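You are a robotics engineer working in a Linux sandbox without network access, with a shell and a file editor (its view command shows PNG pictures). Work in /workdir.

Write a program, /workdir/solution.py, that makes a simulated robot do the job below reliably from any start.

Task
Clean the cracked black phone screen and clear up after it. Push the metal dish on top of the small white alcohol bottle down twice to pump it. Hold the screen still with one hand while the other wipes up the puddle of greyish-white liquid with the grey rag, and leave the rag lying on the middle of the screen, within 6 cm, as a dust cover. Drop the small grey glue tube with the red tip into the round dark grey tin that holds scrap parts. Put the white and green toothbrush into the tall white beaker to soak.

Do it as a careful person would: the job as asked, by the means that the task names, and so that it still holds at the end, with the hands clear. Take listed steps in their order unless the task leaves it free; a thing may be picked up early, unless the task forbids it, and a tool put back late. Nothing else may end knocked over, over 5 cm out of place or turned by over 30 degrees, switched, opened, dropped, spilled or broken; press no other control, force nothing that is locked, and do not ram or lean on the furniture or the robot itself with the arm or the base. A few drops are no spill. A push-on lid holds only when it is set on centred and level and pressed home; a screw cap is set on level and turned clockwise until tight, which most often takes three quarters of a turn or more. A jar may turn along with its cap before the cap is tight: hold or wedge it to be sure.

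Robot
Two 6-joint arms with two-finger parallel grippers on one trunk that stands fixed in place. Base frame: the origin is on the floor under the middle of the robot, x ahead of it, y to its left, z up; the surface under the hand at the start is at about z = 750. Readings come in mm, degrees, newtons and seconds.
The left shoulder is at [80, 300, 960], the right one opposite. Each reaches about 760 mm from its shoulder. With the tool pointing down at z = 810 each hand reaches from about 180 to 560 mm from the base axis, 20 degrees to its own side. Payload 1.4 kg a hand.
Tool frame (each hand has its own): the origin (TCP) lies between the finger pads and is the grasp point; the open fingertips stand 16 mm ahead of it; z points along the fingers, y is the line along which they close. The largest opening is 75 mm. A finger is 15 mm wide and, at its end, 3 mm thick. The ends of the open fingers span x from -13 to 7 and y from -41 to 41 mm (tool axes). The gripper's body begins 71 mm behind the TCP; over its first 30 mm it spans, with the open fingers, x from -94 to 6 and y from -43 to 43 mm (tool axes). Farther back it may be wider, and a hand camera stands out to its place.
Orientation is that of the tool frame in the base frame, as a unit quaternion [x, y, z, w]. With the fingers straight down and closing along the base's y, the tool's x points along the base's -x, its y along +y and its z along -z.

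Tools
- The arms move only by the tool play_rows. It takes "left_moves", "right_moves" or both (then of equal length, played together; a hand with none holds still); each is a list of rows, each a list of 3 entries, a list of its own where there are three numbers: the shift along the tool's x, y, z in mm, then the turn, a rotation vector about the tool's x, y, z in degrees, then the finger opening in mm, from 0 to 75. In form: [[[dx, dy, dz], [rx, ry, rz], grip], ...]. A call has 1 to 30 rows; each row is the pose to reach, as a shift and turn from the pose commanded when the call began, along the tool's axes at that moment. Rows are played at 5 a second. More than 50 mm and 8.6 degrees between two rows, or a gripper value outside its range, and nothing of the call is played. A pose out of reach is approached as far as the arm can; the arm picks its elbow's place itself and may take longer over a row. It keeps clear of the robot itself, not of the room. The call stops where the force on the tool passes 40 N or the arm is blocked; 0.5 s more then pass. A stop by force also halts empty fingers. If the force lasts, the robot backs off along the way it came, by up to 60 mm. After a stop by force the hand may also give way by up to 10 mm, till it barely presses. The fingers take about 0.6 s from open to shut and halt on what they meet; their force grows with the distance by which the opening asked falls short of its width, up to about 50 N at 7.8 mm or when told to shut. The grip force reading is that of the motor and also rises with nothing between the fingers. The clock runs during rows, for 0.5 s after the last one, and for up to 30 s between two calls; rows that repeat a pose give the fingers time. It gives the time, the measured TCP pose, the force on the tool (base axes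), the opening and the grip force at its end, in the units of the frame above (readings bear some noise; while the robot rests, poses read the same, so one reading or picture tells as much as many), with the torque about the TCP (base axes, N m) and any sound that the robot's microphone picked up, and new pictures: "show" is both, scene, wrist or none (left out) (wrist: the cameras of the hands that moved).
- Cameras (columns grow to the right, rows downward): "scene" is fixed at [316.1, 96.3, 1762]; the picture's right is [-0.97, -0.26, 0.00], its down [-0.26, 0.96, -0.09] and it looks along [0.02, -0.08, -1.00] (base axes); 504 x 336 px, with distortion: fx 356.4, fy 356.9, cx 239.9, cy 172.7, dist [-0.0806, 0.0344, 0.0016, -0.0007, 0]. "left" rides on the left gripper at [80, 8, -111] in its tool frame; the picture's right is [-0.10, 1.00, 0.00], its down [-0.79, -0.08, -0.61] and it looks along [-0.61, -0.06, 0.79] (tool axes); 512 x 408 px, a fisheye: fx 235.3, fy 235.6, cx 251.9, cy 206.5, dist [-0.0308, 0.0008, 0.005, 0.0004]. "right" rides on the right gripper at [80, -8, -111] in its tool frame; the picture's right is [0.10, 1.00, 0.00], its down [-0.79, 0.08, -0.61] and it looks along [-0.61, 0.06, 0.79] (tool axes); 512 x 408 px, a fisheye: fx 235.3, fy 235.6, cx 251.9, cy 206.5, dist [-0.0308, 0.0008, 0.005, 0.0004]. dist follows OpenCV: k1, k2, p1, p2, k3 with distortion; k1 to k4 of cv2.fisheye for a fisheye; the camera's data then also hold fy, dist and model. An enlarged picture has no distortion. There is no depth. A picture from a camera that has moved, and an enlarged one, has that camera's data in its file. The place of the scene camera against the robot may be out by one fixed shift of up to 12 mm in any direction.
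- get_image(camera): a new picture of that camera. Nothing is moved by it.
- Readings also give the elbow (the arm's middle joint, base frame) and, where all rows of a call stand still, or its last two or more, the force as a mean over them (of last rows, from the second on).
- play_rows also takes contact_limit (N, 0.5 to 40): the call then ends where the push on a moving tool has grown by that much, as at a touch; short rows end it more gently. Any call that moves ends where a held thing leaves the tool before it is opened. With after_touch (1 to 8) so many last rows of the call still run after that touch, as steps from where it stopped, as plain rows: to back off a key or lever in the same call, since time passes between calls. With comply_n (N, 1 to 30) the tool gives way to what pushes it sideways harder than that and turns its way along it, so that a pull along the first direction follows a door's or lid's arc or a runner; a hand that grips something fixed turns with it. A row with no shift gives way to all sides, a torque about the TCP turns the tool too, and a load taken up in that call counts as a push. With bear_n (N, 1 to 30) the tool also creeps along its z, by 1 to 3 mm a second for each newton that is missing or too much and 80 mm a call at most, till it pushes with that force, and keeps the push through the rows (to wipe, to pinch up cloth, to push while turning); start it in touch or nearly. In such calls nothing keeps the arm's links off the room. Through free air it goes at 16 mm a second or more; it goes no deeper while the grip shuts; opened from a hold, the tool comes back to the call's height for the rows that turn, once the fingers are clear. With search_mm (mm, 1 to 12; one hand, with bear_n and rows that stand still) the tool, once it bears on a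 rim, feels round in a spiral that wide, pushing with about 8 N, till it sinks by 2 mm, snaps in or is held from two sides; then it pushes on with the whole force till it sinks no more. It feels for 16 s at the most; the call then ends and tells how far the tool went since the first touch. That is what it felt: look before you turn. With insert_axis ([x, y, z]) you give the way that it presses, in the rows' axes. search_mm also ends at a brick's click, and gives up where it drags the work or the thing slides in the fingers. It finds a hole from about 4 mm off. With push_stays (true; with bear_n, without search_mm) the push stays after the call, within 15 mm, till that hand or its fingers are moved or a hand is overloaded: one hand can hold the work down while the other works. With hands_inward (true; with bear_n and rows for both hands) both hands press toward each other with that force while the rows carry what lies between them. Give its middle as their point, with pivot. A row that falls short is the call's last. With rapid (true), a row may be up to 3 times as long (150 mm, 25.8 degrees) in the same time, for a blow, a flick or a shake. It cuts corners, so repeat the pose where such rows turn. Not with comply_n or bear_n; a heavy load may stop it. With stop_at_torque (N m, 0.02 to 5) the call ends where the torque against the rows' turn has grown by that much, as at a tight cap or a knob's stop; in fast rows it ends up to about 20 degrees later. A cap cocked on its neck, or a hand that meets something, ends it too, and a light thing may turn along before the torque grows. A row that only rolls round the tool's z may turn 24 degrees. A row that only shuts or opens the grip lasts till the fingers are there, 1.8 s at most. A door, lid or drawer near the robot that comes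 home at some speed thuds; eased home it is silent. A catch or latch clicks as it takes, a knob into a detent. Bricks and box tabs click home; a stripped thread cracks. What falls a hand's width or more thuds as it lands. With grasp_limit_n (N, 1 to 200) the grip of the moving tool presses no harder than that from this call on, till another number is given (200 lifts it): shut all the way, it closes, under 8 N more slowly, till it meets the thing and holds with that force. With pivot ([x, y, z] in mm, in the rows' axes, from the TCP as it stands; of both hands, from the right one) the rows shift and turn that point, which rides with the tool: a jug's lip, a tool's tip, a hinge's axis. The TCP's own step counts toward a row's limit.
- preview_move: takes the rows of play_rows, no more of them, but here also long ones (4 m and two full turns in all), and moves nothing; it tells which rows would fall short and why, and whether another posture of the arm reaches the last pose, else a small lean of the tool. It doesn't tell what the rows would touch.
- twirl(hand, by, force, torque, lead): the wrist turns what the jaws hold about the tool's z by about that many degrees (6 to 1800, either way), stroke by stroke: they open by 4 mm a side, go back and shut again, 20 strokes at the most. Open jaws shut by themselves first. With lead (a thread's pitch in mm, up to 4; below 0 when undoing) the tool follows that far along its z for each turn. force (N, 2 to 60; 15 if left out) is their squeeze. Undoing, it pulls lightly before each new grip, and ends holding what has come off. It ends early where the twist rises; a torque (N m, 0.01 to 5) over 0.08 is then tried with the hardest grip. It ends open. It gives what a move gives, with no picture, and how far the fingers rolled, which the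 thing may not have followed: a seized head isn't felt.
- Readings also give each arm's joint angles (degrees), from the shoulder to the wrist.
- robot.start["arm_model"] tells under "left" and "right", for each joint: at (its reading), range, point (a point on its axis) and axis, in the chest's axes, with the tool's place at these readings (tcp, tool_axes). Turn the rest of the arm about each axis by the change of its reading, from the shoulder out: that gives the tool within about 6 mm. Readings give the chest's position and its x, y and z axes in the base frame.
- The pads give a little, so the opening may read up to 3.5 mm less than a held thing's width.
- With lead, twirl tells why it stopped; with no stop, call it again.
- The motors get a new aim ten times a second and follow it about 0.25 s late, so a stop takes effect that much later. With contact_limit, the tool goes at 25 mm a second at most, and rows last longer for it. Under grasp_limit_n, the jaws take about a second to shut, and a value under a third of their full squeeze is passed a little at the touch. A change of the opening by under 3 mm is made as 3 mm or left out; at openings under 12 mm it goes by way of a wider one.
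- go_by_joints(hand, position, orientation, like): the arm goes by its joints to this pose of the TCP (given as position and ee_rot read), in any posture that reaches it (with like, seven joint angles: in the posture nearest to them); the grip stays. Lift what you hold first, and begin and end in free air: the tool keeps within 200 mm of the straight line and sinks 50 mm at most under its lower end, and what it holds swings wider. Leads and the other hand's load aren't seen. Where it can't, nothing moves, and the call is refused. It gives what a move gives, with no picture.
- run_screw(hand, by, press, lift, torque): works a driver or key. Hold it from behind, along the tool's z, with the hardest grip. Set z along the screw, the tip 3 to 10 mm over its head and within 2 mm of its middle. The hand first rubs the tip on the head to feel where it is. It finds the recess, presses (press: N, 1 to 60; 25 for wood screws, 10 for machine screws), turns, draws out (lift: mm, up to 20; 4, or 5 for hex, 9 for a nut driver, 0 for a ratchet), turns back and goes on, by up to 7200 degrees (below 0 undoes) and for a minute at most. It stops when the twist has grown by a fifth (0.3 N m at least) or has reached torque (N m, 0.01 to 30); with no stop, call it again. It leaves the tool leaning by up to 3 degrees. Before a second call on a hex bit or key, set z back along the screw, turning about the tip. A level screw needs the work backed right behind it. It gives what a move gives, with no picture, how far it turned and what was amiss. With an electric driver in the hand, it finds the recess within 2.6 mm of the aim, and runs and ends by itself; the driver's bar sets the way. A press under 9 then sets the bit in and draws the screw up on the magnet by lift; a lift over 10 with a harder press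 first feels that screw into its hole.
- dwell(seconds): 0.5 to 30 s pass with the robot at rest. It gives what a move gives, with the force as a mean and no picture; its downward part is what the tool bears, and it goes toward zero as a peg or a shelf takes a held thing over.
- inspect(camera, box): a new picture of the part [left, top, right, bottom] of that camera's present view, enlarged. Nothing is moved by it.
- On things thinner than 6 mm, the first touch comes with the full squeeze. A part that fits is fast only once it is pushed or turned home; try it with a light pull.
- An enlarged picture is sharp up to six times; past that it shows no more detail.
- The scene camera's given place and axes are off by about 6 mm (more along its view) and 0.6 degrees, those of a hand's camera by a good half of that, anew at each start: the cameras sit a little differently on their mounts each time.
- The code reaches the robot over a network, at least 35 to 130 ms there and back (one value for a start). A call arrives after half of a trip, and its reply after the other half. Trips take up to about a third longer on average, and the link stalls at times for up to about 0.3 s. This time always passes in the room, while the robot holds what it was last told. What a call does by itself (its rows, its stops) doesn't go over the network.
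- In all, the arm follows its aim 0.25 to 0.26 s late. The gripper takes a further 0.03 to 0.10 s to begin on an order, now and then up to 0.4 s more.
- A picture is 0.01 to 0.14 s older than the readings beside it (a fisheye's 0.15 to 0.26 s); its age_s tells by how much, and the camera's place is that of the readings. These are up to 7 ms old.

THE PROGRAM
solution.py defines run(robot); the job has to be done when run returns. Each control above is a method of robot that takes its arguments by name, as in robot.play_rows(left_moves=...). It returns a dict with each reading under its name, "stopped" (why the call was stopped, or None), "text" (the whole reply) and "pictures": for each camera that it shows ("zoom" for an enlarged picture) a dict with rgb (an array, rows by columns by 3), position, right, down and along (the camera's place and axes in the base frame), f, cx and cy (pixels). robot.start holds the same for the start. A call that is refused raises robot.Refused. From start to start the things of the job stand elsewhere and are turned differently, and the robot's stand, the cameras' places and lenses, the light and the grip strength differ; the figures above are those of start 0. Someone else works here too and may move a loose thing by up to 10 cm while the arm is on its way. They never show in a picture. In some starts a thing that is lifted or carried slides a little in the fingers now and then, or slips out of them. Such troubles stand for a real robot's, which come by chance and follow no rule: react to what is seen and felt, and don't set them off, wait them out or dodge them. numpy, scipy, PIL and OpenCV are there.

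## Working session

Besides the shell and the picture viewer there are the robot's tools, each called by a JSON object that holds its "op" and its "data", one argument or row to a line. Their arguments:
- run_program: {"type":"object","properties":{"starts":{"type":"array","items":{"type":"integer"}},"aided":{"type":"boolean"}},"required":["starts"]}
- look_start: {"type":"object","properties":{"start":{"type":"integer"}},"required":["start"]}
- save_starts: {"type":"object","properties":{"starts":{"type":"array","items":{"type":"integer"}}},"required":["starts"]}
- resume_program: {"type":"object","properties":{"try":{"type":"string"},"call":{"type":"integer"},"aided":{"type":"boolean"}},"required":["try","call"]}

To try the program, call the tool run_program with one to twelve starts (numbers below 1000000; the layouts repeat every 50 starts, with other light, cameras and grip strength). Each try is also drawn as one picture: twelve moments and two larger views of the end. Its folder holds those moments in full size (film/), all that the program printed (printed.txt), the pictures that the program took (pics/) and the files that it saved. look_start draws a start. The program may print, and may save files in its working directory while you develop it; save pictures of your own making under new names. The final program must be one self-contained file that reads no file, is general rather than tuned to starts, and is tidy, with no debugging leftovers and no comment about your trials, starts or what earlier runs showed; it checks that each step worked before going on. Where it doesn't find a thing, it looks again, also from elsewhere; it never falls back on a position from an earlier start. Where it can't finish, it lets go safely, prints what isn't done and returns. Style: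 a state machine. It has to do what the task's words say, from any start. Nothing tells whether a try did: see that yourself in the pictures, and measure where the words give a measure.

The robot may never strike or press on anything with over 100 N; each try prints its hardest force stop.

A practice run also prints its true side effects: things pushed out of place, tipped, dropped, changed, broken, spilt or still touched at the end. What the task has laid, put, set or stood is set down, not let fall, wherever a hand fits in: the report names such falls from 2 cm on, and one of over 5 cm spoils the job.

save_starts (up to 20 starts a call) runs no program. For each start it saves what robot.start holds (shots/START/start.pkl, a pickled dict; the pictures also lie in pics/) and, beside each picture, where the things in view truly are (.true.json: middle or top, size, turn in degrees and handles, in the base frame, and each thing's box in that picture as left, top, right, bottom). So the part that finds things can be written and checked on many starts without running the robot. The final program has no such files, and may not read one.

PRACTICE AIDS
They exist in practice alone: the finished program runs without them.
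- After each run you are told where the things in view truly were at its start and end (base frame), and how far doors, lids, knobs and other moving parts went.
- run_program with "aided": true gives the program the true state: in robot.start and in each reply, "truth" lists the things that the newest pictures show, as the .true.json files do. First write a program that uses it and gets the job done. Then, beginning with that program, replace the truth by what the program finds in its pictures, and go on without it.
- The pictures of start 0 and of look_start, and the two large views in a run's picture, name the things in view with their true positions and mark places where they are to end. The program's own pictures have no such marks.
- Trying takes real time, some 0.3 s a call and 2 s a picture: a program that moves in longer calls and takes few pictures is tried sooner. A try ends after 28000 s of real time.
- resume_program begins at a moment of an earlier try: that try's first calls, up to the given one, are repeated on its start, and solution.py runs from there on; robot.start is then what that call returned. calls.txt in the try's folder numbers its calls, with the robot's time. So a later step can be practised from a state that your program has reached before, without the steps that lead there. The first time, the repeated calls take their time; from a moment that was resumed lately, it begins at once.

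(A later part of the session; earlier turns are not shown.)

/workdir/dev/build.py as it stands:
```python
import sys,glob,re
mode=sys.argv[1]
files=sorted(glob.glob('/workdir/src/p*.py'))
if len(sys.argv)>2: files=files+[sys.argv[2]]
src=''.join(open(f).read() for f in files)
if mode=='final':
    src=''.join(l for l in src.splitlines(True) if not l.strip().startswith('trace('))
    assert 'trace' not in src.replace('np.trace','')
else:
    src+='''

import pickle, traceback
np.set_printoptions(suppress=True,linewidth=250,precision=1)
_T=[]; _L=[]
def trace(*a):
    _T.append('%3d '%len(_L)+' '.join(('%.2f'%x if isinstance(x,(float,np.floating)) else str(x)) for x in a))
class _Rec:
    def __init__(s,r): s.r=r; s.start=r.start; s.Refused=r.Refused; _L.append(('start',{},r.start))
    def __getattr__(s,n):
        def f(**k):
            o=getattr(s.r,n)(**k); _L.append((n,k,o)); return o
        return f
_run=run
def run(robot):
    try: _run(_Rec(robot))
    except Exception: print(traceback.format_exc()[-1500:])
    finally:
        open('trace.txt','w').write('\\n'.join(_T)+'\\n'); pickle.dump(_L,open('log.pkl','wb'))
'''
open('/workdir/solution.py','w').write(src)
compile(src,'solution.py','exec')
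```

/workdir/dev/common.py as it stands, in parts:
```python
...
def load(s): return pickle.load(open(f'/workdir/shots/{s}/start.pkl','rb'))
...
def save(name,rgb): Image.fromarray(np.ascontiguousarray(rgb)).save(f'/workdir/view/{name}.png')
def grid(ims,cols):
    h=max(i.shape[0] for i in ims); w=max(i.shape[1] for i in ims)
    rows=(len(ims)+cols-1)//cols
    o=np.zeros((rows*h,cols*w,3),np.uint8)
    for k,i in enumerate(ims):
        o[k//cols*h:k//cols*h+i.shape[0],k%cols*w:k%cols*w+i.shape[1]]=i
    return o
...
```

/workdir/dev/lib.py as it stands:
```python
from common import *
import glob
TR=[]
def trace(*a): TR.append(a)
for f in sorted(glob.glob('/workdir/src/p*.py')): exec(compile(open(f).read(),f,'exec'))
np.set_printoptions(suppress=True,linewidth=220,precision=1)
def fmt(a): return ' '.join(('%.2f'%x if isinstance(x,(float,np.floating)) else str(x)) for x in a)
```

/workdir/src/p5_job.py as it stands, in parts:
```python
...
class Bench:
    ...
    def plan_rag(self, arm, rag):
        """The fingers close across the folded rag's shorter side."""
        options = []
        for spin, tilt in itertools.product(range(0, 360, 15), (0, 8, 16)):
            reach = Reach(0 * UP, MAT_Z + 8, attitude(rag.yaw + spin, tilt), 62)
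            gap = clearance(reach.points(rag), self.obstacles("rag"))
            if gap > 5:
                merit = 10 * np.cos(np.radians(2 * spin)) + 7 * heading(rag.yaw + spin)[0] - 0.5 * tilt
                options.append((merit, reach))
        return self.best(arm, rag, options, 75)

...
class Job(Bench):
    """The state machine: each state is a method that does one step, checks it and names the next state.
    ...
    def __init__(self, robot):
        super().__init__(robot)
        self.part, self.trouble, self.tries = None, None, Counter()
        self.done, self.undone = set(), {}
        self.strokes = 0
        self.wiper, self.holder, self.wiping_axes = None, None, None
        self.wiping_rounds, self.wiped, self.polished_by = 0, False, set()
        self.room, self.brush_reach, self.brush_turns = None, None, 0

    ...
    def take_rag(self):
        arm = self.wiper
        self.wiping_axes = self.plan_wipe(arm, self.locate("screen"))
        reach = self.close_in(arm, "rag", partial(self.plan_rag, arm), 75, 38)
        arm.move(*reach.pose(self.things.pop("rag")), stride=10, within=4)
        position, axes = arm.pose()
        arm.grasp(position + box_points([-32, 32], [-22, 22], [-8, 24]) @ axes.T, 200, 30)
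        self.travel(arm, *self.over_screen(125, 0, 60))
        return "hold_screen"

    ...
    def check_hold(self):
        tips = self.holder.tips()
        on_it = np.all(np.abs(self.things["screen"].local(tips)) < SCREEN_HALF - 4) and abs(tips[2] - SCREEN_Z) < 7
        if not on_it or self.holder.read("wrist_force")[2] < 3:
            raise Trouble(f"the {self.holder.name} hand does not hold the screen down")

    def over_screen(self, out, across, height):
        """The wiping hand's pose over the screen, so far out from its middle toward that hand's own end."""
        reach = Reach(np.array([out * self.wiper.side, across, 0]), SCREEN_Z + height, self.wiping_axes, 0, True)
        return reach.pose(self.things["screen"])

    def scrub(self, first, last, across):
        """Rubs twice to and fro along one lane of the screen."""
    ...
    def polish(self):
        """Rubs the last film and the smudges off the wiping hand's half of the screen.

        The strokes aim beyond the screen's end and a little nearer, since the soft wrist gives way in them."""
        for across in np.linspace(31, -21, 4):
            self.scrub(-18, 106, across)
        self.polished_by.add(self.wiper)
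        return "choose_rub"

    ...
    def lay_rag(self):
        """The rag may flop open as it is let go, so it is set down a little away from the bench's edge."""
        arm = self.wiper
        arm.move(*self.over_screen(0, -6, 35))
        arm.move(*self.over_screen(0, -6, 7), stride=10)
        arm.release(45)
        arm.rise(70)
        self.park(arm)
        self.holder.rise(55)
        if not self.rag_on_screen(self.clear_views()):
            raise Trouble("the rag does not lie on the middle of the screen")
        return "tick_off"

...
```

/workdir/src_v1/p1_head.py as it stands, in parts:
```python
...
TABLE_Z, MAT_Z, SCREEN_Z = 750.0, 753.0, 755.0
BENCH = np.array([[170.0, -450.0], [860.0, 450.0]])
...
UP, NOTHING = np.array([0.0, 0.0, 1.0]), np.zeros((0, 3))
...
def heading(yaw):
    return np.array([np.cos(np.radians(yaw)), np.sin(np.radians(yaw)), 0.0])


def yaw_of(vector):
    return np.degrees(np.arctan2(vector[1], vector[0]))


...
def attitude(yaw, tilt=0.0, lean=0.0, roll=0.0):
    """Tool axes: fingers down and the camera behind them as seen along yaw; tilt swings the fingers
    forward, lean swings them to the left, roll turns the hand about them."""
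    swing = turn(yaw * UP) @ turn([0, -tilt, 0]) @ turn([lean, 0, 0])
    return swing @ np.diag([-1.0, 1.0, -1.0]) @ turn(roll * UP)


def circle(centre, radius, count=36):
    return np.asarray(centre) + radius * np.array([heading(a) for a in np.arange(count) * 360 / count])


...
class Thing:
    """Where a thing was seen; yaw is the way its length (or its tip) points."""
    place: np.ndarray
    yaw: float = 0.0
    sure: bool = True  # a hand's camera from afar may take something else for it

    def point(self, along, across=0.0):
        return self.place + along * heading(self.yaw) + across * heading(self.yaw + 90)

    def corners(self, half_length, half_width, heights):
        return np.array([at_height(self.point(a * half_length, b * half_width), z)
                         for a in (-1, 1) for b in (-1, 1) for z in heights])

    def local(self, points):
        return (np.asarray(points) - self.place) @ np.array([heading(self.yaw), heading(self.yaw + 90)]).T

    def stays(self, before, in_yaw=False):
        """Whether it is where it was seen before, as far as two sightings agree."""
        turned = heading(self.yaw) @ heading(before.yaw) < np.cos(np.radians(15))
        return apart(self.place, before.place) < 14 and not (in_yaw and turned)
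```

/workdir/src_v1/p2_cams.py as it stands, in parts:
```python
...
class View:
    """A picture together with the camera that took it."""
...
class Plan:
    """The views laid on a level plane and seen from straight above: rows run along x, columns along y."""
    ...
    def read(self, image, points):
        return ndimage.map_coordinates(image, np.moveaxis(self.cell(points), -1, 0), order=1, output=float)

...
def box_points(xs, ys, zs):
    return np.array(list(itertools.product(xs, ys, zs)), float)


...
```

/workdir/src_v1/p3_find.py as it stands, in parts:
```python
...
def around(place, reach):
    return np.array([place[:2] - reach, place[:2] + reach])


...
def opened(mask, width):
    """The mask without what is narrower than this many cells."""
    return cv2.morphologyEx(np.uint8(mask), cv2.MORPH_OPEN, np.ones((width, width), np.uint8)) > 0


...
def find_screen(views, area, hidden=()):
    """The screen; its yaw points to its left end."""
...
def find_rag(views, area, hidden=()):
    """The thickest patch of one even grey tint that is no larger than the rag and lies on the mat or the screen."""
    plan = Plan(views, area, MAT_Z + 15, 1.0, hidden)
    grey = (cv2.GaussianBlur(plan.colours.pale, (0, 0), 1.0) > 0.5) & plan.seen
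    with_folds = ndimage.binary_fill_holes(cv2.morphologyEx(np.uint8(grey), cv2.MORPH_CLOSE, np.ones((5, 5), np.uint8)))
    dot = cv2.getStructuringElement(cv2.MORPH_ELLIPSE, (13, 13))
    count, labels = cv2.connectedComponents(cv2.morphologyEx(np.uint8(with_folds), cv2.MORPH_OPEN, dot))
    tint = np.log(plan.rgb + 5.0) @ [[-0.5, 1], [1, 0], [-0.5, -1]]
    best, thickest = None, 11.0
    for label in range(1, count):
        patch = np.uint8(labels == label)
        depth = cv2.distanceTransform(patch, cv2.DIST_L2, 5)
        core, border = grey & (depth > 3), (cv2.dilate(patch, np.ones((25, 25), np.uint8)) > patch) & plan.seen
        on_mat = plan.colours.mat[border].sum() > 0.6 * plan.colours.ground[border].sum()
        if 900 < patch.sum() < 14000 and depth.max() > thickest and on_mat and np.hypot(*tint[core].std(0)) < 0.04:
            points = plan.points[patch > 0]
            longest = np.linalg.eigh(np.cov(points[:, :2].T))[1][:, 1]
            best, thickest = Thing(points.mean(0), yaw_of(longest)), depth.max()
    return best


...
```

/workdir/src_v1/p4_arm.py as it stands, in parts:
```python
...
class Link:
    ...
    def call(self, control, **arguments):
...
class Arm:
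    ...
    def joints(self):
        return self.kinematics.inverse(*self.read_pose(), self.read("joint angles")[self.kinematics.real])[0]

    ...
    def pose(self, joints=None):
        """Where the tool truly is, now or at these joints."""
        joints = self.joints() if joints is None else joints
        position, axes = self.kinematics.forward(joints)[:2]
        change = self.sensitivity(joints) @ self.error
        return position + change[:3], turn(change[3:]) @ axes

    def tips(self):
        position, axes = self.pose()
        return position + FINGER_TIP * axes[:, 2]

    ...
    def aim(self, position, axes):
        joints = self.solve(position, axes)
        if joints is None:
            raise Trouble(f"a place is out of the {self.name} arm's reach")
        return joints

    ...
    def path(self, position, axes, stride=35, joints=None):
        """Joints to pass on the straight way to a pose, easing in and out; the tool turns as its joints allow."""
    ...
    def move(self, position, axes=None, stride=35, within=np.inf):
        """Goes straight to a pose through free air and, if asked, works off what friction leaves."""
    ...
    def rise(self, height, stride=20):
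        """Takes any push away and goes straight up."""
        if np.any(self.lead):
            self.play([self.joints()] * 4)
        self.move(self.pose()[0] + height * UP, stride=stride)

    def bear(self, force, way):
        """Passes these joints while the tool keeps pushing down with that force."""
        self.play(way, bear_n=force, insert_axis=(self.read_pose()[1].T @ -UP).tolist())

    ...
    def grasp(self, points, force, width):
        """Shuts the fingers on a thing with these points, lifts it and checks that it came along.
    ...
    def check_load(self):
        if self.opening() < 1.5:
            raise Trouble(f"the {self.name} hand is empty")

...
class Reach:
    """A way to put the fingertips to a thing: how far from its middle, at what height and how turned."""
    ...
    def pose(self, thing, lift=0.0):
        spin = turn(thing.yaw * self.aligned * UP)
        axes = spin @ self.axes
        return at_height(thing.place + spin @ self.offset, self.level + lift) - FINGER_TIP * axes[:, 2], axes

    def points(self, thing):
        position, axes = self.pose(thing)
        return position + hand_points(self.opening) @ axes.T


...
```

```bash
cd /workdir/dev; cat > ragset.py <<'EOF'
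from lib import *
import lib,sys
lib.trace=lambda *a:None
def pic(f):
    d=json.load(open(f[:-4]+'.json')); d['rgb']=np.array(Image.open(f).convert('RGB')); return View(d)
cases=[]
for d in sorted(sum((glob.glob('/workdir/runs/'+a) for a in ['028_*','029_*','030_*','031_*','032_*','025_*']),[])):
    fs=sorted(glob.glob(d+'/pics/*.png')); num=lambda f:int(os.path.basename(f)[:3])
    sc=[i for i,f in enumerate(fs) if f.endswith('scene.png')]
    def batch(i):
        v=[fs[i]]
        for f in fs[i+1:]:
            if not f.endswith('zoom.png'): break
            v.append(f)
        return v
    if len(sc)<3: continue
    s=find_screen([pic(f) for f in batch(sc[1])],BENCH)
    if s is None: continue
    name=d.split('/')[-1]
    cases.append((name,'first',batch(sc[1]),s.place)); cases.append((name,'mid',batch(sc[2]),s.place)); cases.append((name,'last',batch(sc[-1]),s.place))
    rs=[f for f in fs if f.endswith('right.png') and num(f)>0][:2]
    cases+=[(name,'R%d'%k,[f],s.place) for k,f in enumerate(rs)]
    if not name.startswith('025'):
        ls=[f for f in fs[sc[2]:] if f.endswith('left.png')][:2]
        cases+=[(name,'L%d'%k,[f],s.place) for k,f in enumerate(ls)]
pickle.dump(cases,open('ragset.pkl','wb')); print(len(cases))
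EOF
time python3 ragset.py
cat > ragtest.py <<'EOF'
from lib import *
import lib,sys
lib.trace=lambda *a:None
def pic(f):
    d=json.load(open(f[:-4]+'.json')); d['rgb']=np.array(Image.open(f).convert('RGB')); return View(d)
cases=pickle.load(open('ragset.pkl','rb')); last=None
for name,kind,fs,s in cases:
    v=[pic(f) for f in fs]; c=s+([-14,-112,0] if kind in('first','R0','R1') else [0,0,0])
    r=find_rag(v,around(c,85))
    if name!=last: print('\n'+name[:3]+name[9:],end=' '); last=name
    if r is None: print(kind,'none',end=' | '); continue
    p=Plan(v,around(r.place,12),MAT_Z+15,1.0)
    print(kind,'%d %d L%.2f m%d'%(*(r.place-c)[:2],np.percentile(p.colours.light,95),np.percentile(p.rgb.min(-1),95)),end=' | ')
EOF
time python3 ragtest.py
```

```text
179

02530 first 0 0 L0.65 m121 | mid -1 -27 L0.66 m123 | last -1 -27 L0.63 m118 | R0 18 69 L0.75 m144 | R1 19 69 L0.71 m136 | 
02531 first -1 1 L0.68 m130 | mid -1 -22 L0.67 m128 | last -2 -22 L0.67 m129 | R0 9 11 L0.72 m136 | R1 12 8 L0.52 m97 | 
02532 first 0 0 L0.80 m154 | mid -7 -24 L0.77 m149 | last -7 -24 L0.77 m148 | R0 16 69 L0.96 m166 | R1 16 68 L0.94 m161 | 
02533 first 0 0 L0.72 m132 | mid 2 -27 L0.73 m134 | last 2 -27 L0.72 m131 | R0 14 72 L0.90 m163 | R1 13 71 L0.97 m175 | 
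02534 first 20 73 L0.72 m136 | mid -3 -5 L0.81 m151 | last -3 -5 L0.80 m151 | R0 7 67 L0.84 m162 | R1 4 67 L0.81 m156 | 
02535 first -2 0 L0.60 m112 | mid -3 4 L0.60 m112 | last -3 4 L0.57 m107 | R0 -8 17 L0.67 m128 | R1 -7 16 L0.47 m88 | 
02536 first -2 0 L0.60 m115 | mid 0 -2 L0.59 m112 | last 0 -2 L0.58 m110 | R0 14 63 L0.77 m149 | R1 13 64 L0.76 m147 | 
02537 first 0 0 L0.79 m150 | mid -1 -26 L0.78 m149 | last -1 -26 L0.77 m147 | R0 26 19 L0.76 m144 | R1 24 18 L0.51 m95 | 
02538 first -1 0 L0.65 m122 | mid -5 0 L0.63 m117 | last -5 0 L0.60 m114 | R0 1 10 L0.68 m129 | R1 1 10 L0.52 m97 | 
02539 first 18 73 L0.82 m162 | mid -2 -6 L0.84 m155 | last -2 -6 L0.80 m147 | R0 4 8 L0.61 m111 | R1 2 8 L0.48 m88 | 
0289 first -2 0 L0.77 m143 | mid 0 -26 L0.63 m115 | last 22 -34 L0.65 m119 | R0 10 13 L0.68 m125 | R1 10 13 L0.50 m91 | L0 7 -39 L0.93 m175 | L1 6 -37 L0.83 m157 | 
03012 first 21 73 L0.84 m160 | mid -9 -22 L0.81 m154 | last -9 -22 L0.81 m154 | R0 11 64 L0.86 m172 | R1 5 -15 L0.53 m99 | 
0306 first -1 0 L0.61 m105 | mid 0 4 L0.63 m109 | last 0 4 L0.63 m109 | R0 5 9 L0.60 m110 | R1 5 7 L0.46 m85 | 
03151 first 0 1 L0.78 m150 | mid 0 -13 L0.74 m142 | last 4 -15 L0.79 m153 | R0 26 71 L0.79 m151 | R1 21 72 L0.82 m158 | L0 0 -41 L0.67 m127 | L1 1 -40 L0.40 m75 | 
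03159 first 0 1 L0.77 m148 | mid 0 -7 L0.74 m141 | last -25 -7 L0.75 m143 | R0 32 73 L0.71 m141 | R1 12 5 L0.49 m91 | L0 21 -41 L1.12 m217 | L1 19 -40 L0.54 m99 | 
03162 first -1 0 L0.80 m150 | mid 5 -24 L0.80 m148 | last -7 -24 L0.77 m146 | R0 19 63 L0.79 m141 | R1 21 62 L0.81 m145 | L0 none | L1 none | 
03167 first 0 0 L0.76 m140 | mid 2 -27 L0.79 m144 | last -8 0 L0.79 m144 | R0 -1 11 L0.79 m148 | R1 1 10 L0.58 m107 | L0 -9 -39 L0.63 m118 | L1 -8 -40 L0.61 m115 | 
03173 first -1 0 L0.63 m118 | mid 0 -26 L0.63 m118 | last 15 -3 L0.64 m120 | R0 20 12 L0.72 m134 | R1 20 12 L0.55 m101 | L0 16 -10 L0.75 m143 | L1 17 -11 L0.61 m115 | 
03177 first -1 0 L0.60 m114 | mid -1 -6 L0.66 m126 | last -6 -21 L0.65 m123 | R0 -5 19 L0.78 m146 | R1 -4 18 L0.59 m108 | L0 5 -24 L0.48 m92 | L1 6 -21 L0.37 m71 | 
03240 first -1 0 L0.86 m162 | mid 6 -25 L0.84 m158 | last 4 -23 L0.89 m165 | R0 4 7 L0.77 m137 | R1 3 5 L0.60 m105 | L0 5 -13 L0.90 m160 | L1 5 -16 L0.77 m136 | 
03241 first 0 0 L0.68 m125 | mid 7 -32 L0.70 m128 | last 7 -29 L0.73 m134 | R0 -14 7 L0.73 m134 | R1 -14 6 L0.52 m94 | L0 -15 -20 L0.80 m149 | L1 -15 -23 L0.71 m131 | 
03242 first 22 73 L0.73 m146 | mid 0 -7 L0.71 m135 | last 0 -1 L0.59 m114 | R0 12 66 L0.72 m138 | R1 0 -11 L0.48 m87 | L0 11 -31 L0.55 m101 | L1 12 -31 L0.34 m61 | 
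03243 first -1 0 L0.62 m109 | mid 0 -4 L0.58 m104 | last -1 -6 L0.52 m94 | R0 0 3 L0.77 m143 | R1 0 2 L0.60 m112 | L0 13 -14 L0.56 m103 | L1 15 -11 L0.44 m82 | 
03244 first -1 0 L0.88 m166 | mid 8 -10 L0.88 m167 | last -3 -3 L0.74 m140 | R0 19 13 L0.81 m154 | R1 19 11 L0.58 m110 | L0 34 -10 L0.77 m148 | L1 38 -24 L1.14 m222 | 
03245 first 0 0 L0.62 m120 | mid 5 -25 L0.61 m117 | last 0 -2 L0.63 m122 | R0 20 74 L0.84 m164 | R1 18 73 L0.82 m161 | L0 6 -41 L0.76 m146 | L1 7 -40 L0.62 m119 | 
03246 first -1 0 L0.67 m125 | mid 1 -28 L0.66 m122 | last 18 -18 L0.68 m127 | R0 14 70 L0.80 m154 | R1 12 69 L0.75 m145 | L0 10 -26 L0.66 m121 | L1 11 -29 L0.57 m106 | 
03247 first 0 0 L0.65 m121 | mid 10 -25 L0.70 m130 | last 9 -1 L0.67 m125 | R0 8 72 L0.67 m133 | R1 9 71 L0.68 m136 | L0 10 -26 L0.68 m128 | L1 10 -26 L0.63 m118 | 
03248 first -1 1 L0.75 m142 | mid 5 -6 L0.70 m133 | last 5 -4 L0.59 m109 | R0 0 14 L0.78 m142 | R1 0 13 L0.54 m99 | L0 8 1 L0.70 m130 | L1 12 2 L0.42 m77 | 
03249 first 25 73 L0.94 m180 | mid 0 -9 L0.82 m147 | last -7 -10 L0.79 m141 | R0 13 73 L0.79 m158 | R1 7 3 L0.61 m113 | L0 11 -24 L0.72 m129 | L1 10 -20 L0.45 m81 | 
real	0m29.923s
user	0m28.644s
sys	0m2.030s

real	0m10.842s
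user	0m9.510s
sys	0m0.759s
```

```bash
cd /workdir; cp -r src src_v2; python3 - <<'EOF'
import re
def sub(f,a,b):
    s=open(f).read(); assert s.count(a)==1,(f,a); open(f,'w').write(s.replace(a,b))
sub('src/p1_head.py','''    sure: bool = True  # a hand's camera from afar may take something else for it
''','''    length: float = 0.0  # of the rag, which changes its shape
    sure: bool = True  # a hand's camera from afar may take something else for it
''')
sub('src/p3_find.py','''    grey = (cv2.GaussianBlur(plan.colours.pale, (0, 0), 1.0) > 0.5) & plan.seen
''','''    glare = ndimage.binary_dilation(opened(plan.colours.light > 1.1, 3), iterations=4)
    grey = (cv2.GaussianBlur(plan.colours.pale, (0, 0), 1.0) > 0.5) & plan.seen & ~glare
''')
sub('src/p3_find.py','''            best, thickest = Thing(points.mean(0), yaw_of(longest)), depth.max()
''','''            length = np.sqrt(12) * np.std(points[:, :2] @ longest)
            best, thickest = Thing(points.mean(0), yaw_of(longest), length), depth.max()
''')
EOF
cd dev; cat > ragtest2.py <<'EOF'
from lib import *
import lib,sys
lib.trace=lambda *a:None
def pic(f):
    d=json.load(open(f[:-4]+'.json')); d['rgb']=np.array(Image.open(f).convert('RGB')); return View(d)
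cases=pickle.load(open('ragset.pkl','rb')); last=None; ims=[]
cases+=[('032_start44','X',['/workdir/runs/032_start44/pics/%s_left.png'%n],np.array([349,-88,755.])) for n in ('146','153','258','265')]
for name,kind,fs,s in cases:
    v=[pic(f) for f in fs]; c=s+([-14,-112,0] if kind in('first','R0','R1') else [0,0,0])
    hid=[box_points([s[0]-40,s[0]+40],[s[1]-70,s[1]],[755.])] if kind in('first','R0','R1') else []
    r=find_rag(v,around(c,85),hid)
    if name!=last: print('\n'+name[:3]+name[9:],end=' '); last=name
    if r is None: print(kind,'none',end=' | '); continue
    print(kind,'%d %d l%d'%(*(r.place-c)[:2],r.length),end=' | ')
    if kind[0] in 'LX':
        p=Plan(v,around(c,85),MAT_Z+15,1.0); a=np.uint8(p.rgb).copy()
        q=[tuple(int(x) for x in (r.point(t*r.length/2)[:2]-p.area[0])[::-1]) for t in (-1,0,1)]
        cv2.line(a,q[0],q[2],(255,0,0),1); cv2.circle(a,q[1],3,(255,0,0),-1)
        a=a[::-1,::-1].copy(); cv2.putText(a,name[9:]+kind,(2,14),0,.5,(255,255,0),1); ims.append(a[:169,:169])
save('g1',grid(ims,9))
EOF
python3 ragtest2.py; grep -n "def opened" -A4 ../src/*.py
```

```text
02530 first 0 0 l55 | mid -1 -27 l79 | last -1 -27 l79 | R0 11 -3 l58 | R1 14 -4 l59 | 
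02531 first -1 1 l54 | mid -1 -22 l81 | last -2 -22 l81 | R0 9 11 l61 | R1 12 8 l62 | 
02532 first 0 0 l55 | mid -7 -24 l82 | last -7 -24 l82 | R0 5 -2 l55 | R1 7 -3 l56 | 
02533 first 0 0 l55 | mid 2 -27 l79 | last 2 -27 l79 | R0 3 1 l60 | R1 4 1 l62 | 
02534 first -1 -1 l56 | mid -3 -5 l58 | last -3 -5 l58 | R0 1 -9 l60 | R1 1 -9 l61 | 
02535 first -2 0 l56 | mid -3 4 l57 | last -3 4 l57 | R0 -8 16 l62 | R1 -7 15 l64 | 
02536 first -2 0 l55 | mid 0 -2 l55 | last 0 -2 l55 | R0 9 -16 l60 | R1 11 -14 l62 | 
02537 first 0 0 l55 | mid -1 -26 l82 | last -1 -26 l82 | R0 25 17 l62 | R1 23 16 l63 | 
02538 first -1 0 l55 | mid -5 0 l56 | last -5 0 l57 | R0 1 10 l61 | R1 1 10 l63 | 
02539 first 0 0 l56 | mid -2 -6 l57 | last -2 -6 l57 | R0 4 8 l63 | R1 2 8 l66 | 
0289 first -2 0 l58 | mid 0 -26 l84 | last 22 -34 l80 | R0 10 13 l59 | R1 10 13 l60 | L0 7 -39 l84 | L1 6 -37 l84 | 
03012 first 0 0 l55 | mid -9 -22 l83 | last -9 -22 l83 | R0 1 -16 l59 | R1 5 -15 l61 | 
0306 first -1 0 l55 | mid 0 4 l79 | last 0 4 l79 | R0 5 9 l60 | R1 5 7 l62 | 
03151 first 0 1 l55 | mid 0 -13 l61 | last 4 -15 l76 | R0 13 0 l60 | R1 10 2 l60 | L0 0 -41 l63 | L1 1 -40 l64 | 
03159 first 0 1 l54 | mid 0 -7 l55 | last -25 -7 l54 | R0 14 6 l57 | R1 12 5 l58 | L0 23 -28 l70 | L1 19 -40 l63 | 
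03162 first -1 0 l56 | mid 5 -24 l54 | last -7 -24 l81 | R0 9 -18 l59 | R1 13 -18 l60 | L0 none | L1 none | 
03167 first 0 0 l55 | mid 2 -27 l75 | last -8 0 l81 | R0 -1 11 l61 | R1 1 10 l63 | L0 -9 -39 l81 | L1 -8 -40 l84 | 
03173 first -1 0 l55 | mid 0 -26 l76 | last 15 -3 l69 | R0 20 12 l58 | R1 20 12 l58 | L0 16 -10 l78 | L1 17 -11 l78 | 
03177 first -1 0 l54 | mid -1 -6 l57 | last -6 -21 l77 | R0 -5 17 l60 | R1 -4 16 l62 | L0 5 -24 l64 | L1 6 -21 l65 | 
03240 first -1 0 l55 | mid 6 -25 l80 | last 4 -23 l82 | R0 4 7 l60 | R1 3 5 l62 | L0 5 -13 l81 | L1 5 -16 l80 | 
03241 first 0 0 l56 | mid 7 -32 l76 | last 7 -29 l80 | R0 -14 7 l59 | R1 -14 6 l61 | L0 -15 -20 l76 | L1 -15 -23 l74 | 
03242 first -2 0 l56 | mid 0 -7 l58 | last 0 -1 l62 | R0 0 -11 l60 | R1 0 -11 l60 | L0 11 -31 l65 | L1 12 -31 l66 | 
03243 first -1 0 l56 | mid 0 -4 l57 | last -1 -6 l62 | R0 0 3 l60 | R1 0 2 l62 | L0 13 -14 l63 | L1 15 -11 l66 | 
03244 first -1 0 l54 | mid 8 -10 l56 | last -3 -3 l61 | R0 19 12 l60 | R1 19 11 l61 | L0 34 -10 l67 | L1 39 -9 l70 | 
03245 first 0 0 l56 | mid 5 -25 l82 | last 0 -2 l86 | R0 10 5 l59 | R1 10 5 l60 | L0 6 -41 l85 | L1 7 -40 l86 | 
03246 first -1 0 l55 | mid 1 -28 l76 | last 18 -18 l78 | R0 3 -2 l59 | R1 4 -4 l59 | L0 10 -26 l77 | L1 11 -29 l76 | 
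03247 first 0 0 l57 | mid 10 -25 l79 | last 9 -1 l85 | R0 0 1 l58 | R1 2 0 l59 | L0 10 -26 l79 | L1 10 -26 l78 | 
03248 first -1 1 l55 | mid 5 -6 l56 | last 5 -4 l59 | R0 -1 13 l59 | R1 0 12 l60 | L0 8 1 l62 | L1 12 2 l64 | 
03249 first -1 1 l58 | mid 0 -9 l60 | last -7 -10 l82 | R0 9 2 l60 | R1 7 3 l61 | L0 11 -24 l65 | L1 10 -20 l65 | 
03244 X 17 -12 l69 | X 17 -12 l69 | X 18 -13 l70 | X 16 -12 l69 | ../src/p3_find.py:64:def opened(mask, width):
../src/p3_find.py-65-    """The mask without what is narrower than this many cells."""
../src/p3_find.py-66-    return cv2.morphologyEx(np.uint8(mask), cv2.MORPH_OPEN, np.ones((width, width), np.uint8)) > 0
../src/p3_find.py-67-
../src/p3_find.py-68-
```

View /workdir/view/g1.png

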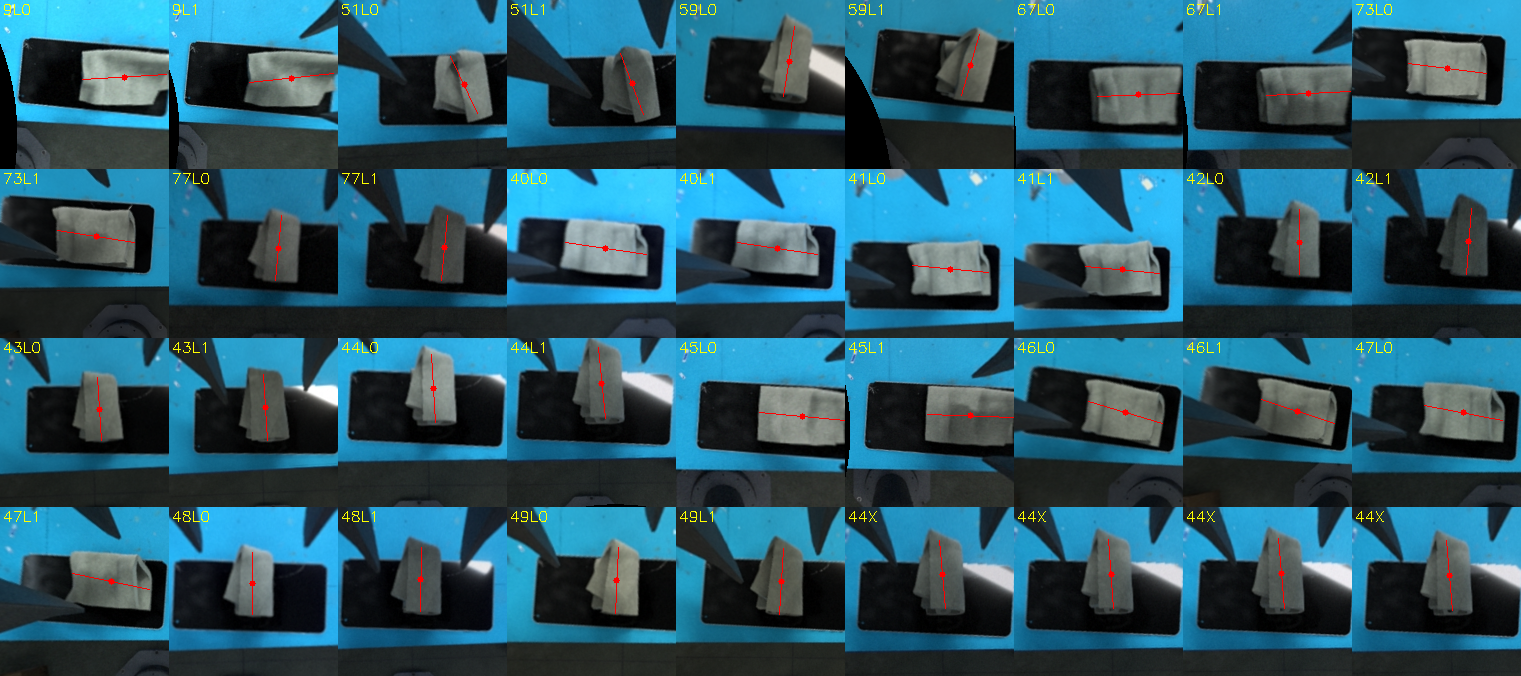

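```bash
cd /workdir; python3 - <<'EOF'
def sub(f,a,b):
    s=open(f).read(); assert s.count(a)==1,(f,a); open(f,'w').write(s.replace(a,b))
f='src/p5_job.py'
sub(f,'''        """The fingers close across the folded rag's shorter side."""
        options = []
        for spin, tilt in itertools.product(range(0, 360, 15), (0, 8, 16)):
            reach = Reach(0 * UP, MAT_Z + 8, attitude(rag.yaw + spin, tilt), 62)
''','''        """The fingers close across the rag's shorter side. If it has flopped open they take it toward the end that
        will point away from the robot, so that little of it trails over the small parts beyond the screen."""
        options, excess = [], np.clip(rag.length - 62, 0, 16) * heading(rag.yaw)
        for spin, tilt in itertools.product(range(0, 360, 15), (0, 8, 16)):
            reach = Reach(excess * np.cos(np.radians(spin)), MAT_Z + 8, attitude(rag.yaw + spin, tilt), 62)
''')
sub(f,'''        position, axes = arm.pose()
        arm.grasp(position + box_points([-32, 32], [-22, 22], [-8, 24]) @ axes.T, 200, 30)
''','''        (position, axes), self.off_middle = arm.pose(), np.linalg.norm(reach.offset)
        arm.grasp(position + box_points([-32, 32 + 2 * self.off_middle], [-22, 22], [-8, 24]) @ axes.T, 200, 30)
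''')
sub(f,'''        self.wiper, self.holder, self.wiping_axes = None, None, None
''','''        self.wiper, self.holder, self.wiping_axes = None, None, None
        self.off_middle = 0.0  # how far from its middle the rag is held
''')
sub(f,'''        The strokes aim beyond the screen's end and a little nearer, since the soft wrist gives way in them."""
        for across in np.linspace(31, -21, 4):
            self.scrub(-18, 106, across)
''','''        The strokes aim beyond the screen's end and a little nearer, since the soft wrist gives way in them.
        With an opened rag the far ones end sooner, or it would sweep the mat beyond the corner."""
        for across in np.linspace(31, -21, 4):
            self.scrub(-18, 106 - 1.3 * self.off_middle * (across < 0), across)
''')
sub(f,'''        arm.move(*self.over_screen(0, -6, 35))
        arm.move(*self.over_screen(0, -6, 7), stride=10)
''','''        arm.move(*self.over_screen(0, -6 - self.off_middle, 35))
        arm.move(*self.over_screen(0, -6 - self.off_middle, 7), stride=10)
''')
EOF
cat > dev/exp_wipe5.py <<'EOF'
Job.PARTS = {k: v for k, v in Job.PARTS.items() if k in ("survey", "clean_screen", "change_hands")}
def _scrub(self, first, last, across):
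    arm = self.wiper
    self.check_hold()
    arm.move(*self.over_screen(first, across, 28))
    arm.move(*self.over_screen(first, across, 8), stride=10)
    arm.bear(2, [arm.joints()] * 4)
    height = arm.tips()[2] - SCREEN_Z
    shares = (1 - np.cos(np.pi * np.arange(1, 29) / 7)) / 2
    way = [arm.aim(*self.over_screen(first + (last - first) * share, across, height)) for share in shares]
    if arm is self.left and across < 0:
        arm.bear(2, way[:21])
        r = self.link.call("get_image", camera="left")
        t = {x["name"]: x for x in (r["truth"]["things"] if isinstance(r["truth"], dict) else r["truth"])}
        try:
            s = Thing(np.array(t["cracked phone screen"]["centre"]), t["cracked phone screen"]["yaw"] % 180)
            print("lane", round(across), round(last), "off", round(self.off_middle), "tips", self.things["screen"].local(arm.tips()).round(),
                  "rag", s.local(np.array(t["grey cleaning rag"]["corners"])).round().tolist(), [round(c[2]) for c in t["grey cleaning rag"]["corners"]])
        except Exception as e:
            print("no truth", e)
        arm.bear(2, way[21:])
    else:
        arm.bear(2, way)
    arm.rise(32)
    arm.check_load()
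Job.scrub = _scrub
EOF
cd dev; python3 build.py dev exp_wipe5.py
```

```text
(no output)
```

{"op": "run_program", "data": {
  "starts": [46,45,42,47],
  "aided": true
}}

```text
start 46: the program ran to its end; ended at 513 s after 255 calls; force stops 0; side effects: none; picture: runs/035_start46/film.png
truly, at the start (base frame, mm): alcohol dish middle [625.0, 75.0, 843.0], slid to -0.0 (shut 0.0, open 7.0); grey cleaning rag middle [283.0, -149.0, 767.0], its own corners [[252.0, -135.0, 762.0], [267.0, -123.0, 756.0], [258.0, -134.0, 756.0], [260.0, -149.0, 755.0]], 30% lying open; cracked phone screen middle [297.0, -37.0, 754.0], turned -93.0 degrees; small glue tube middle [325.0, 143.0, 754.0], turned -167.0 degrees; scrap tin middle [350.0, 235.0, 768.0], turned -90.0 degrees; cleaning brush middle [408.0, -174.0, 761.0], turned 45.0 degrees; waste water beaker middle [515.0, 70.0, 811.0], turned -90.0 degrees; flux syringe middle [380.0, -267.0, 759.0], turned 26.0 degrees; cross precision screwdriver middle [387.0, -240.0, 759.0], turned 26.0 degrees; flux brush middle [402.0, -244.0, 756.0], turned 26.0 degrees; dead camera module middle [350.0, 252.0, 757.0], turned -90.0 degrees; steel probe middle [398.0, -224.0, 755.0], turned 18.0 degrees; dead camera module middle [358.0, 235.0, 757.0], turned -70.0 degrees; tweezer leaf middle [339.0, -229.0, 757.0], turned to -0.0 degrees (shut 0.0, open 3.0); nylon pry stick middle [402.0, -210.0, 754.0], turned 26.0 degrees; black tweezers middle [337.0, -232.0, 754.0], turned -132.0 degrees
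truly, at the end (base frame, mm): alcohol dish middle [625.0, 75.0, 843.0], slid to -0.0 (shut 0.0, open 7.0); grey cleaning rag middle [298.0, -40.0, 774.0], its own corners [[269.0, -27.0, 776.0], [295.0, -15.0, 773.0], [279.0, -16.0, 760.0], [278.0, -27.0, 760.0]], 29% lying open; cracked phone screen middle [301.0, -31.0, 754.0], turned -87.0 degrees; small glue tube middle [325.0, 143.0, 754.0], turned -167.0 degrees; scrap tin middle [350.0, 235.0, 768.0], turned -90.0 degrees; cleaning brush middle [408.0, -174.0, 761.0], turned 45.0 degrees; waste water beaker middle [515.0, 70.0, 811.0], turned -90.0 degrees; microscope head middle [417.0, 520.0, 961.0], slid to 30.0 (shut 0.0, open 30.0); focus knob middle [472.0, 488.0, 962.0], turned to 269.8 degrees (shut 0.0, open 270.0); heat switch middle [300.0, -425.0, 811.0], turned to -9.0 degrees (shut -9.0, open 9.0); vacuum switch middle [300.0, -455.0, 811.0], turned to -9.0 degrees (shut -9.0, open 9.0); dead camera module middle [350.0, 252.0, 757.0], turned -90.0 degrees; dead camera module middle [358.0, 235.0, 757.0], turned -70.0 degrees; flux syringe middle [380.0, -267.0, 760.0], turned 26.0 degrees; cross precision screwdriver middle [387.0, -240.0, 759.0], turned 26.0 degrees; tweezer leaf middle [340.0, -229.0, 757.0], turned to -0.0 degrees (shut 0.0, open 3.0)
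truly, parts that move: alcohol dish slides from 0 (shut) to 7 (open) mm: -0 at the start, -0 to -0 on the way, -0 at the end; tweezer leaf turns from 0 (shut) to 3 (open) degrees: -0 at the start, -0 to -0 on the way, -0 at the end; microscope head slides from 0 (shut) to 30 (open) mm: 30 at the start, 30 to 30 on the way, 30 at the end; focus knob turns from 0 (shut) to 270 (open) degrees: 269.8 at the start, 269.8 to 269.8 on the way, 269.8 at the end; heat switch turns from -9 (shut) to 9 (open) degrees: -9 at the start, -9 to -9 on the way, -9 at the end; vacuum switch turns from -9 (shut) to 9 (open) degrees: -9 at the start, -9 to -9 on the way, -9 at the end
lane -4 106 off 0 tips [ 81. -15.] rag [[77.0, -34.0], [90.0, -30.0], [91.0, 22.0], [61.0, 9.0]] [761, 783, 771, 763]
lane -21 106 off 0 tips [ 67. -37.] rag [[63.0, -59.0], [77.0, -55.0], [80.0, -3.0], [49.0, -15.0]] [762, 783, 772, 765]
lane -4 106 off 0 tips [ 83. -14.] rag [[77.0, -28.0], [93.0, -22.0], [85.0, 29.0], [58.0, 12.0]] [761, 791, 772, 762]
lane -21 106 off 0 tips [ 67. -34.] rag [[62.0, -49.0], [79.0, -42.0], [71.0, 9.0], [43.0, -8.0]] [761, 790, 772, 763]
lane -4 106 off 0 tips [ 84. -14.] rag [[81.0, -31.0], [96.0, -24.0], [88.0, 25.0], [62.0, 12.0]] [760, 793, 769, 766]
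lane -21 106 off 0 tips [ 68. -35.] rag [[64.0, -57.0], [82.0, -50.0], [76.0, -1.0], [48.0, -13.0]] [761, 793, 769, 768]
The job is done.

start 45: the program ran to its end; ended at 286 s after 133 calls; force stops 0; side effects: none; picture: runs/035_start45/film.png
truly, at the start (base frame, mm): alcohol dish middle [675.0, 75.0, 843.0], slid to -0.0 (shut 0.0, open 7.0); grey cleaning rag middle [333.0, -149.0, 767.0], its own corners [[302.0, -135.0, 762.0], [317.0, -123.0, 756.0], [308.0, -134.0, 756.0], [310.0, -149.0, 755.0]], 30% lying open; cracked phone screen middle [347.0, -37.0, 754.0], turned -93.0 degrees; small glue tube middle [362.0, 148.0, 754.0], turned -35.0 degrees; scrap tin middle [400.0, 235.0, 768.0], turned -90.0 degrees; cleaning brush middle [458.0, -174.0, 761.0], turned 45.0 degrees; waste water beaker middle [565.0, 70.0, 811.0], turned -90.0 degrees; flux syringe middle [430.0, -267.0, 759.0], turned 26.0 degrees; dead camera module middle [400.0, 252.0, 757.0], turned -90.0 degrees; cross precision screwdriver middle [437.0, -240.0, 759.0], turned 26.0 degrees; dead camera module middle [408.0, 235.0, 757.0], turned -70.0 degrees; tweezer leaf middle [389.0, -229.0, 757.0], turned to -0.0 degrees (shut 0.0, open 3.0); flux brush middle [452.0, -244.0, 756.0], turned 26.0 degrees; dead camera module middle [400.0, 218.0, 757.0], turned -50.0 degrees; black tweezers middle [387.0, -232.0, 754.0], turned -132.0 degrees; heat switch middle [350.0, -425.0, 811.0], turned to -9.0 degrees (shut -9.0, open 9.0)
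truly, at the end (base frame, mm): alcohol dish middle [675.0, 75.0, 843.0], slid to -0.0 (shut 0.0, open 7.0); grey cleaning rag middle [358.0, -33.0, 762.0], its own corners [[310.0, -31.0, 758.0], [316.0, -38.0, 762.0], [367.0, 5.0, 770.0], [375.0, 8.0, 760.0]], 52% lying open; cracked phone screen middle [349.0, -36.0, 754.0], turned -94.0 degrees; small glue tube middle [362.0, 148.0, 754.0], turned -35.0 degrees; scrap tin middle [400.0, 235.0, 768.0], turned -90.0 degrees; cleaning brush middle [458.0, -174.0, 761.0], turned 45.0 degrees; waste water beaker middle [565.0, 70.0, 811.0], turned -90.0 degrees; microscope head middle [467.0, 520.0, 961.0], slid to 30.0 (shut 0.0, open 30.0); heat switch middle [350.0, -425.0, 811.0], turned to -9.0 degrees (shut -9.0, open 9.0); focus knob middle [522.0, 488.0, 962.0], turned to 269.8 degrees (shut 0.0, open 270.0); vacuum switch middle [350.0, -455.0, 811.0], turned to -9.0 degrees (shut -9.0, open 9.0); dead camera module middle [400.0, 252.0, 757.0], turned -90.0 degrees; tweezer leaf middle [389.0, -229.0, 757.0], turned to -0.0 degrees (shut 0.0, open 3.0); flux syringe middle [430.0, -267.0, 759.0], turned 26.0 degrees; cross precision screwdriver middle [437.0, -240.0, 759.0], turned 26.0 degrees; black tweezers middle [387.0, -232.0, 754.0], turned -132.0 degrees
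truly, parts that move: alcohol dish slides from 0 (shut) to 7 (open) mm: -0 at the start, -0 to -0 on the way, -0 at the end; tweezer leaf turns from 0 (shut) to 3 (open) degrees: -0 at the start, -0 to -0 on the way, -0 at the end; heat switch turns from -9 (shut) to 9 (open) degrees: -9 at the start, -9 to -9 on the way, -9 at the end; vacuum switch turns from -9 (shut) to 9 (open) degrees: -9 at the start, -9 to -9 on the way, -9 at the end; microscope head slides from 0 (shut) to 30 (open) mm: 30 at the start, 30 to 30 on the way, 30 at the end; focus knob turns from 0 (shut) to 270 (open) degrees: 269.8 at the start, 269.8 to 269.8 on the way, 269.8 at the end
lane -4 89 off 13 tips [ 66. -15.] rag [[63.0, -52.0], [92.0, -16.0], [63.0, 43.0], [35.0, 3.0]] [768, 760, 768, 760]
lane -21 89 off 13 tips [ 64. -31.] rag [[60.0, -68.0], [89.0, -32.0], [60.0, 27.0], [32.0, -13.0]] [768, 759, 768, 760]
The job is done.

start 42: the program ran to its end; ended at 291 s after 140 calls; force stops 0; side effects: label scrap was pushed out of place; picture: runs/035_start42/film.png
truly, at the start (base frame, mm): alcohol dish middle [625.0, 75.0, 843.0], slid to -0.0 (shut 0.0, open 7.0); grey cleaning rag middle [283.0, -149.0, 767.0], its own corners [[252.0, -135.0, 762.0], [267.0, -123.0, 756.0], [258.0, -134.0, 756.0], [260.0, -149.0, 755.0]], 30% lying open; cracked phone screen middle [297.0, -37.0, 754.0], turned -93.0 degrees; small glue tube middle [286.0, 132.0, 754.0], turned 179.0 degrees; scrap tin middle [350.0, 235.0, 768.0], turned -90.0 degrees; cleaning brush middle [408.0, -174.0, 761.0], turned 45.0 degrees; waste water beaker middle [515.0, 70.0, 811.0], turned -90.0 degrees; flux syringe middle [380.0, -267.0, 759.0], turned 26.0 degrees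; cross precision screwdriver middle [387.0, -240.0, 759.0], turned 26.0 degrees; flux brush middle [402.0, -244.0, 756.0], turned 26.0 degrees; dead camera module middle [350.0, 252.0, 757.0], turned -90.0 degrees; dead camera module middle [358.0, 235.0, 757.0], turned -70.0 degrees; steel probe middle [398.0, -224.0, 755.0], turned 18.0 degrees; tweezer leaf middle [339.0, -229.0, 757.0], turned to -0.0 degrees (shut 0.0, open 3.0); nylon pry stick middle [402.0, -210.0, 754.0], turned 26.0 degrees; dead camera module middle [350.0, 218.0, 757.0], turned -50.0 degrees
truly, at the end (base frame, mm): alcohol dish middle [625.0, 75.0, 843.0], slid to -0.0 (shut 0.0, open 7.0); grey cleaning rag middle [293.0, -56.0, 764.0], its own corners [[262.0, -97.0, 759.0], [266.0, -78.0, 762.0], [281.0, -14.0, 759.0], [278.0, -22.0, 757.0]], 51% lying open; cracked phone screen middle [291.0, -39.0, 754.0], turned -89.0 degrees; small glue tube middle [286.0, 132.0, 754.0], turned 179.0 degrees; scrap tin middle [350.0, 235.0, 768.0], turned -90.0 degrees; cleaning brush middle [408.0, -174.0, 761.0], turned 45.0 degrees; waste water beaker middle [515.0, 70.0, 811.0], turned -90.0 degrees; microscope head middle [417.0, 520.0, 961.0], slid to 30.0 (shut 0.0, open 30.0); focus knob middle [472.0, 488.0, 962.0], turned to 269.8 degrees (shut 0.0, open 270.0); heat switch middle [300.0, -425.0, 811.0], turned to -9.0 degrees (shut -9.0, open 9.0); vacuum switch middle [300.0, -455.0, 811.0], turned to -9.0 degrees (shut -9.0, open 9.0); dead camera module middle [350.0, 252.0, 757.0], turned -90.0 degrees; flux syringe middle [380.0, -267.0, 759.0], turned 26.0 degrees; cross precision screwdriver middle [387.0, -240.0, 759.0], turned 26.0 degrees; dead camera module middle [358.0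, 235.0, 757.0], turned -70.0 degrees; tweezer leaf middle [339.0, -229.0, 757.0], turned to -0.0 degrees (shut 0.0, open 3.0)
truly, parts that move: alcohol dish slides from 0 (shut) to 7 (open) mm: -0 at the start, -0 to -0 on the way, -0 at the end; tweezer leaf turns from 0 (shut) to 3 (open) degrees: -0 at the start, -0 to -0 on the way, -0 at the end; microscope head slides from 0 (shut) to 30 (open) mm: 30 at the start, 30 to 30 on the way, 30 at the end; focus knob turns from 0 (shut) to 270 (open) degrees: 269.8 at the start, 269.8 to 269.8 on the way, 269.8 at the end; heat switch turns from -9 (shut) to 9 (open) degrees: -9 at the start, -9 to -9 on the way, -9 at the end; vacuum switch turns from -9 (shut) to 9 (open) degrees: -9 at the start, -9 to -9 on the way, -9 at the end
lane -4 106 off 0 tips [ 78. -16.] rag [[71.0, -35.0], [90.0, -33.0], [93.0, 19.0], [59.0, 11.0]] [761, 794, 780, 767]
lane -21 106 off 0 tips [ 82. -35.] rag [[90.0, -64.0], [99.0, -14.0], [65.0, -18.0], [72.0, -65.0]] [793, 779, 769, 760]
The job is done.

start 47: the program ran to its end; ended at 292 s after 139 calls; force stops 0; side effects: none; picture: runs/035_start47/film.png
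truly, at the start (base frame, mm): alcohol dish middle [725.0, 75.0, 843.0], slid to -0.0 (shut 0.0, open 7.0); grey cleaning rag middle [383.0, -149.0, 767.0], its own corners [[352.0, -135.0, 762.0], [367.0, -123.0, 756.0], [358.0, -134.0, 756.0], [360.0, -149.0, 755.0]], 30% lying open; cracked phone screen middle [397.0, -37.0, 754.0], turned -93.0 degrees; small glue tube middle [381.0, 219.0, 754.0], turned -65.0 degrees; scrap tin middle [453.0, 216.0, 768.0], turned 88.0 degrees; cleaning brush middle [508.0, -174.0, 761.0], turned 45.0 degrees; waste water beaker middle [615.0, 70.0, 811.0], turned -90.0 degrees; heat switch middle [400.0, -425.0, 811.0], turned to -9.0 degrees (shut -9.0, open 9.0); tweezer leaf middle [439.0, -229.0, 757.0], turned to -0.0 degrees (shut 0.0, open 3.0); flux syringe middle [480.0, -267.0, 759.0], turned 26.0 degrees; cross precision screwdriver middle [487.0, -240.0, 759.0], turned 26.0 degrees; dead camera module middle [454.0, 233.0, 757.0], turned 128.0 degrees; black tweezers middle [437.0, -232.0, 754.0], turned -132.0 degrees; dead camera module middle [445.0, 216.0, 757.0], turned 108.0 degrees; flux brush middle [502.0, -244.0, 756.0], turned 26.0 degrees; vacuum switch middle [400.0, -455.0, 811.0], turned to -9.0 degrees (shut -9.0, open 9.0)
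truly, at the end (base frame, mm): alcohol dish middle [725.0, 75.0, 843.0], slid to -0.0 (shut 0.0, open 7.0); grey cleaning rag middle [406.0, -47.0, 765.0], its own corners [[365.0, -21.0, 757.0], [368.0, -33.0, 763.0], [432.0, -23.0, 765.0], [431.0, -24.0, 758.0]], 47% lying open; cracked phone screen middle [402.0, -35.0, 754.0], turned -93.0 degrees; small glue tube middle [381.0, 219.0, 754.0], turned -65.0 degrees; scrap tin middle [453.0, 216.0, 768.0], turned 88.0 degrees; cleaning brush middle [508.0, -174.0, 761.0], turned 45.0 degrees; waste water beaker middle [615.0, 70.0, 811.0], turned -90.0 degrees; heat switch middle [400.0, -425.0, 811.0], turned to -9.0 degrees (shut -9.0, open 9.0); microscope head middle [517.0, 520.0, 961.0], slid to 30.0 (shut 0.0, open 30.0); vacuum switch middle [400.0, -455.0, 811.0], turned to -9.0 degrees (shut -9.0, open 9.0); focus knob middle [572.0, 488.0, 962.0], turned to 269.8 degrees (shut 0.0, open 270.0); tweezer leaf middle [439.0, -229.0, 757.0], turned to -0.0 degrees (shut 0.0, open 3.0); dead camera module middle [454.0, 233.0, 757.0], turned 128.0 degrees; cross precision screwdriver middle [487.0, -240.0, 759.0], turned 26.0 degrees; dead camera module middle [445.0, 216.0, 757.0], turned 108.0 degrees; flux syringe middle [480.0, -267.0, 759.0], turned 26.0 degrees
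truly, parts that move: alcohol dish slides from 0 (shut) to 7 (open) mm: -0 at the start, -0 to -0 on the way, -0 at the end; heat switch turns from -9 (shut) to 9 (open) degrees: -9 at the start, -9 to -9 on the way, -9 at the end; tweezer leaf turns from 0 (shut) to 3 (open) degrees: -0 at the start, -0 to -0 on the way, -0 at the end; vacuum switch turns from -9 (shut) to 9 (open) degrees: -9 at the start, -9 to -9 on the way, -9 at the end; microscope head slides from 0 (shut) to 30 (open) mm: 30 at the start, 30 to 30 on the way, 30 at the end; focus knob turns from 0 (shut) to 270 (open) degrees: 269.8 at the start, 269.8 to 269.8 on the way, 269.8 at the end; temperature dial turns from 0 (shut) to 270 (open) degrees: -0 at the start, -0 to -0 on the way, -0 at the end
lane -4 89 off 13 tips [ 63. -18.] rag [[52.0, -45.0], [66.0, -41.0], [71.0, 39.0], [28.0, 12.0]] [772, 784, 757, 760]
lane -21 89 off 13 tips [ 59. -37.] rag [[47.0, -65.0], [62.0, -60.0], [66.0, 20.0], [23.0, -8.0]] [772, 785, 757, 760]
The job is done.
```

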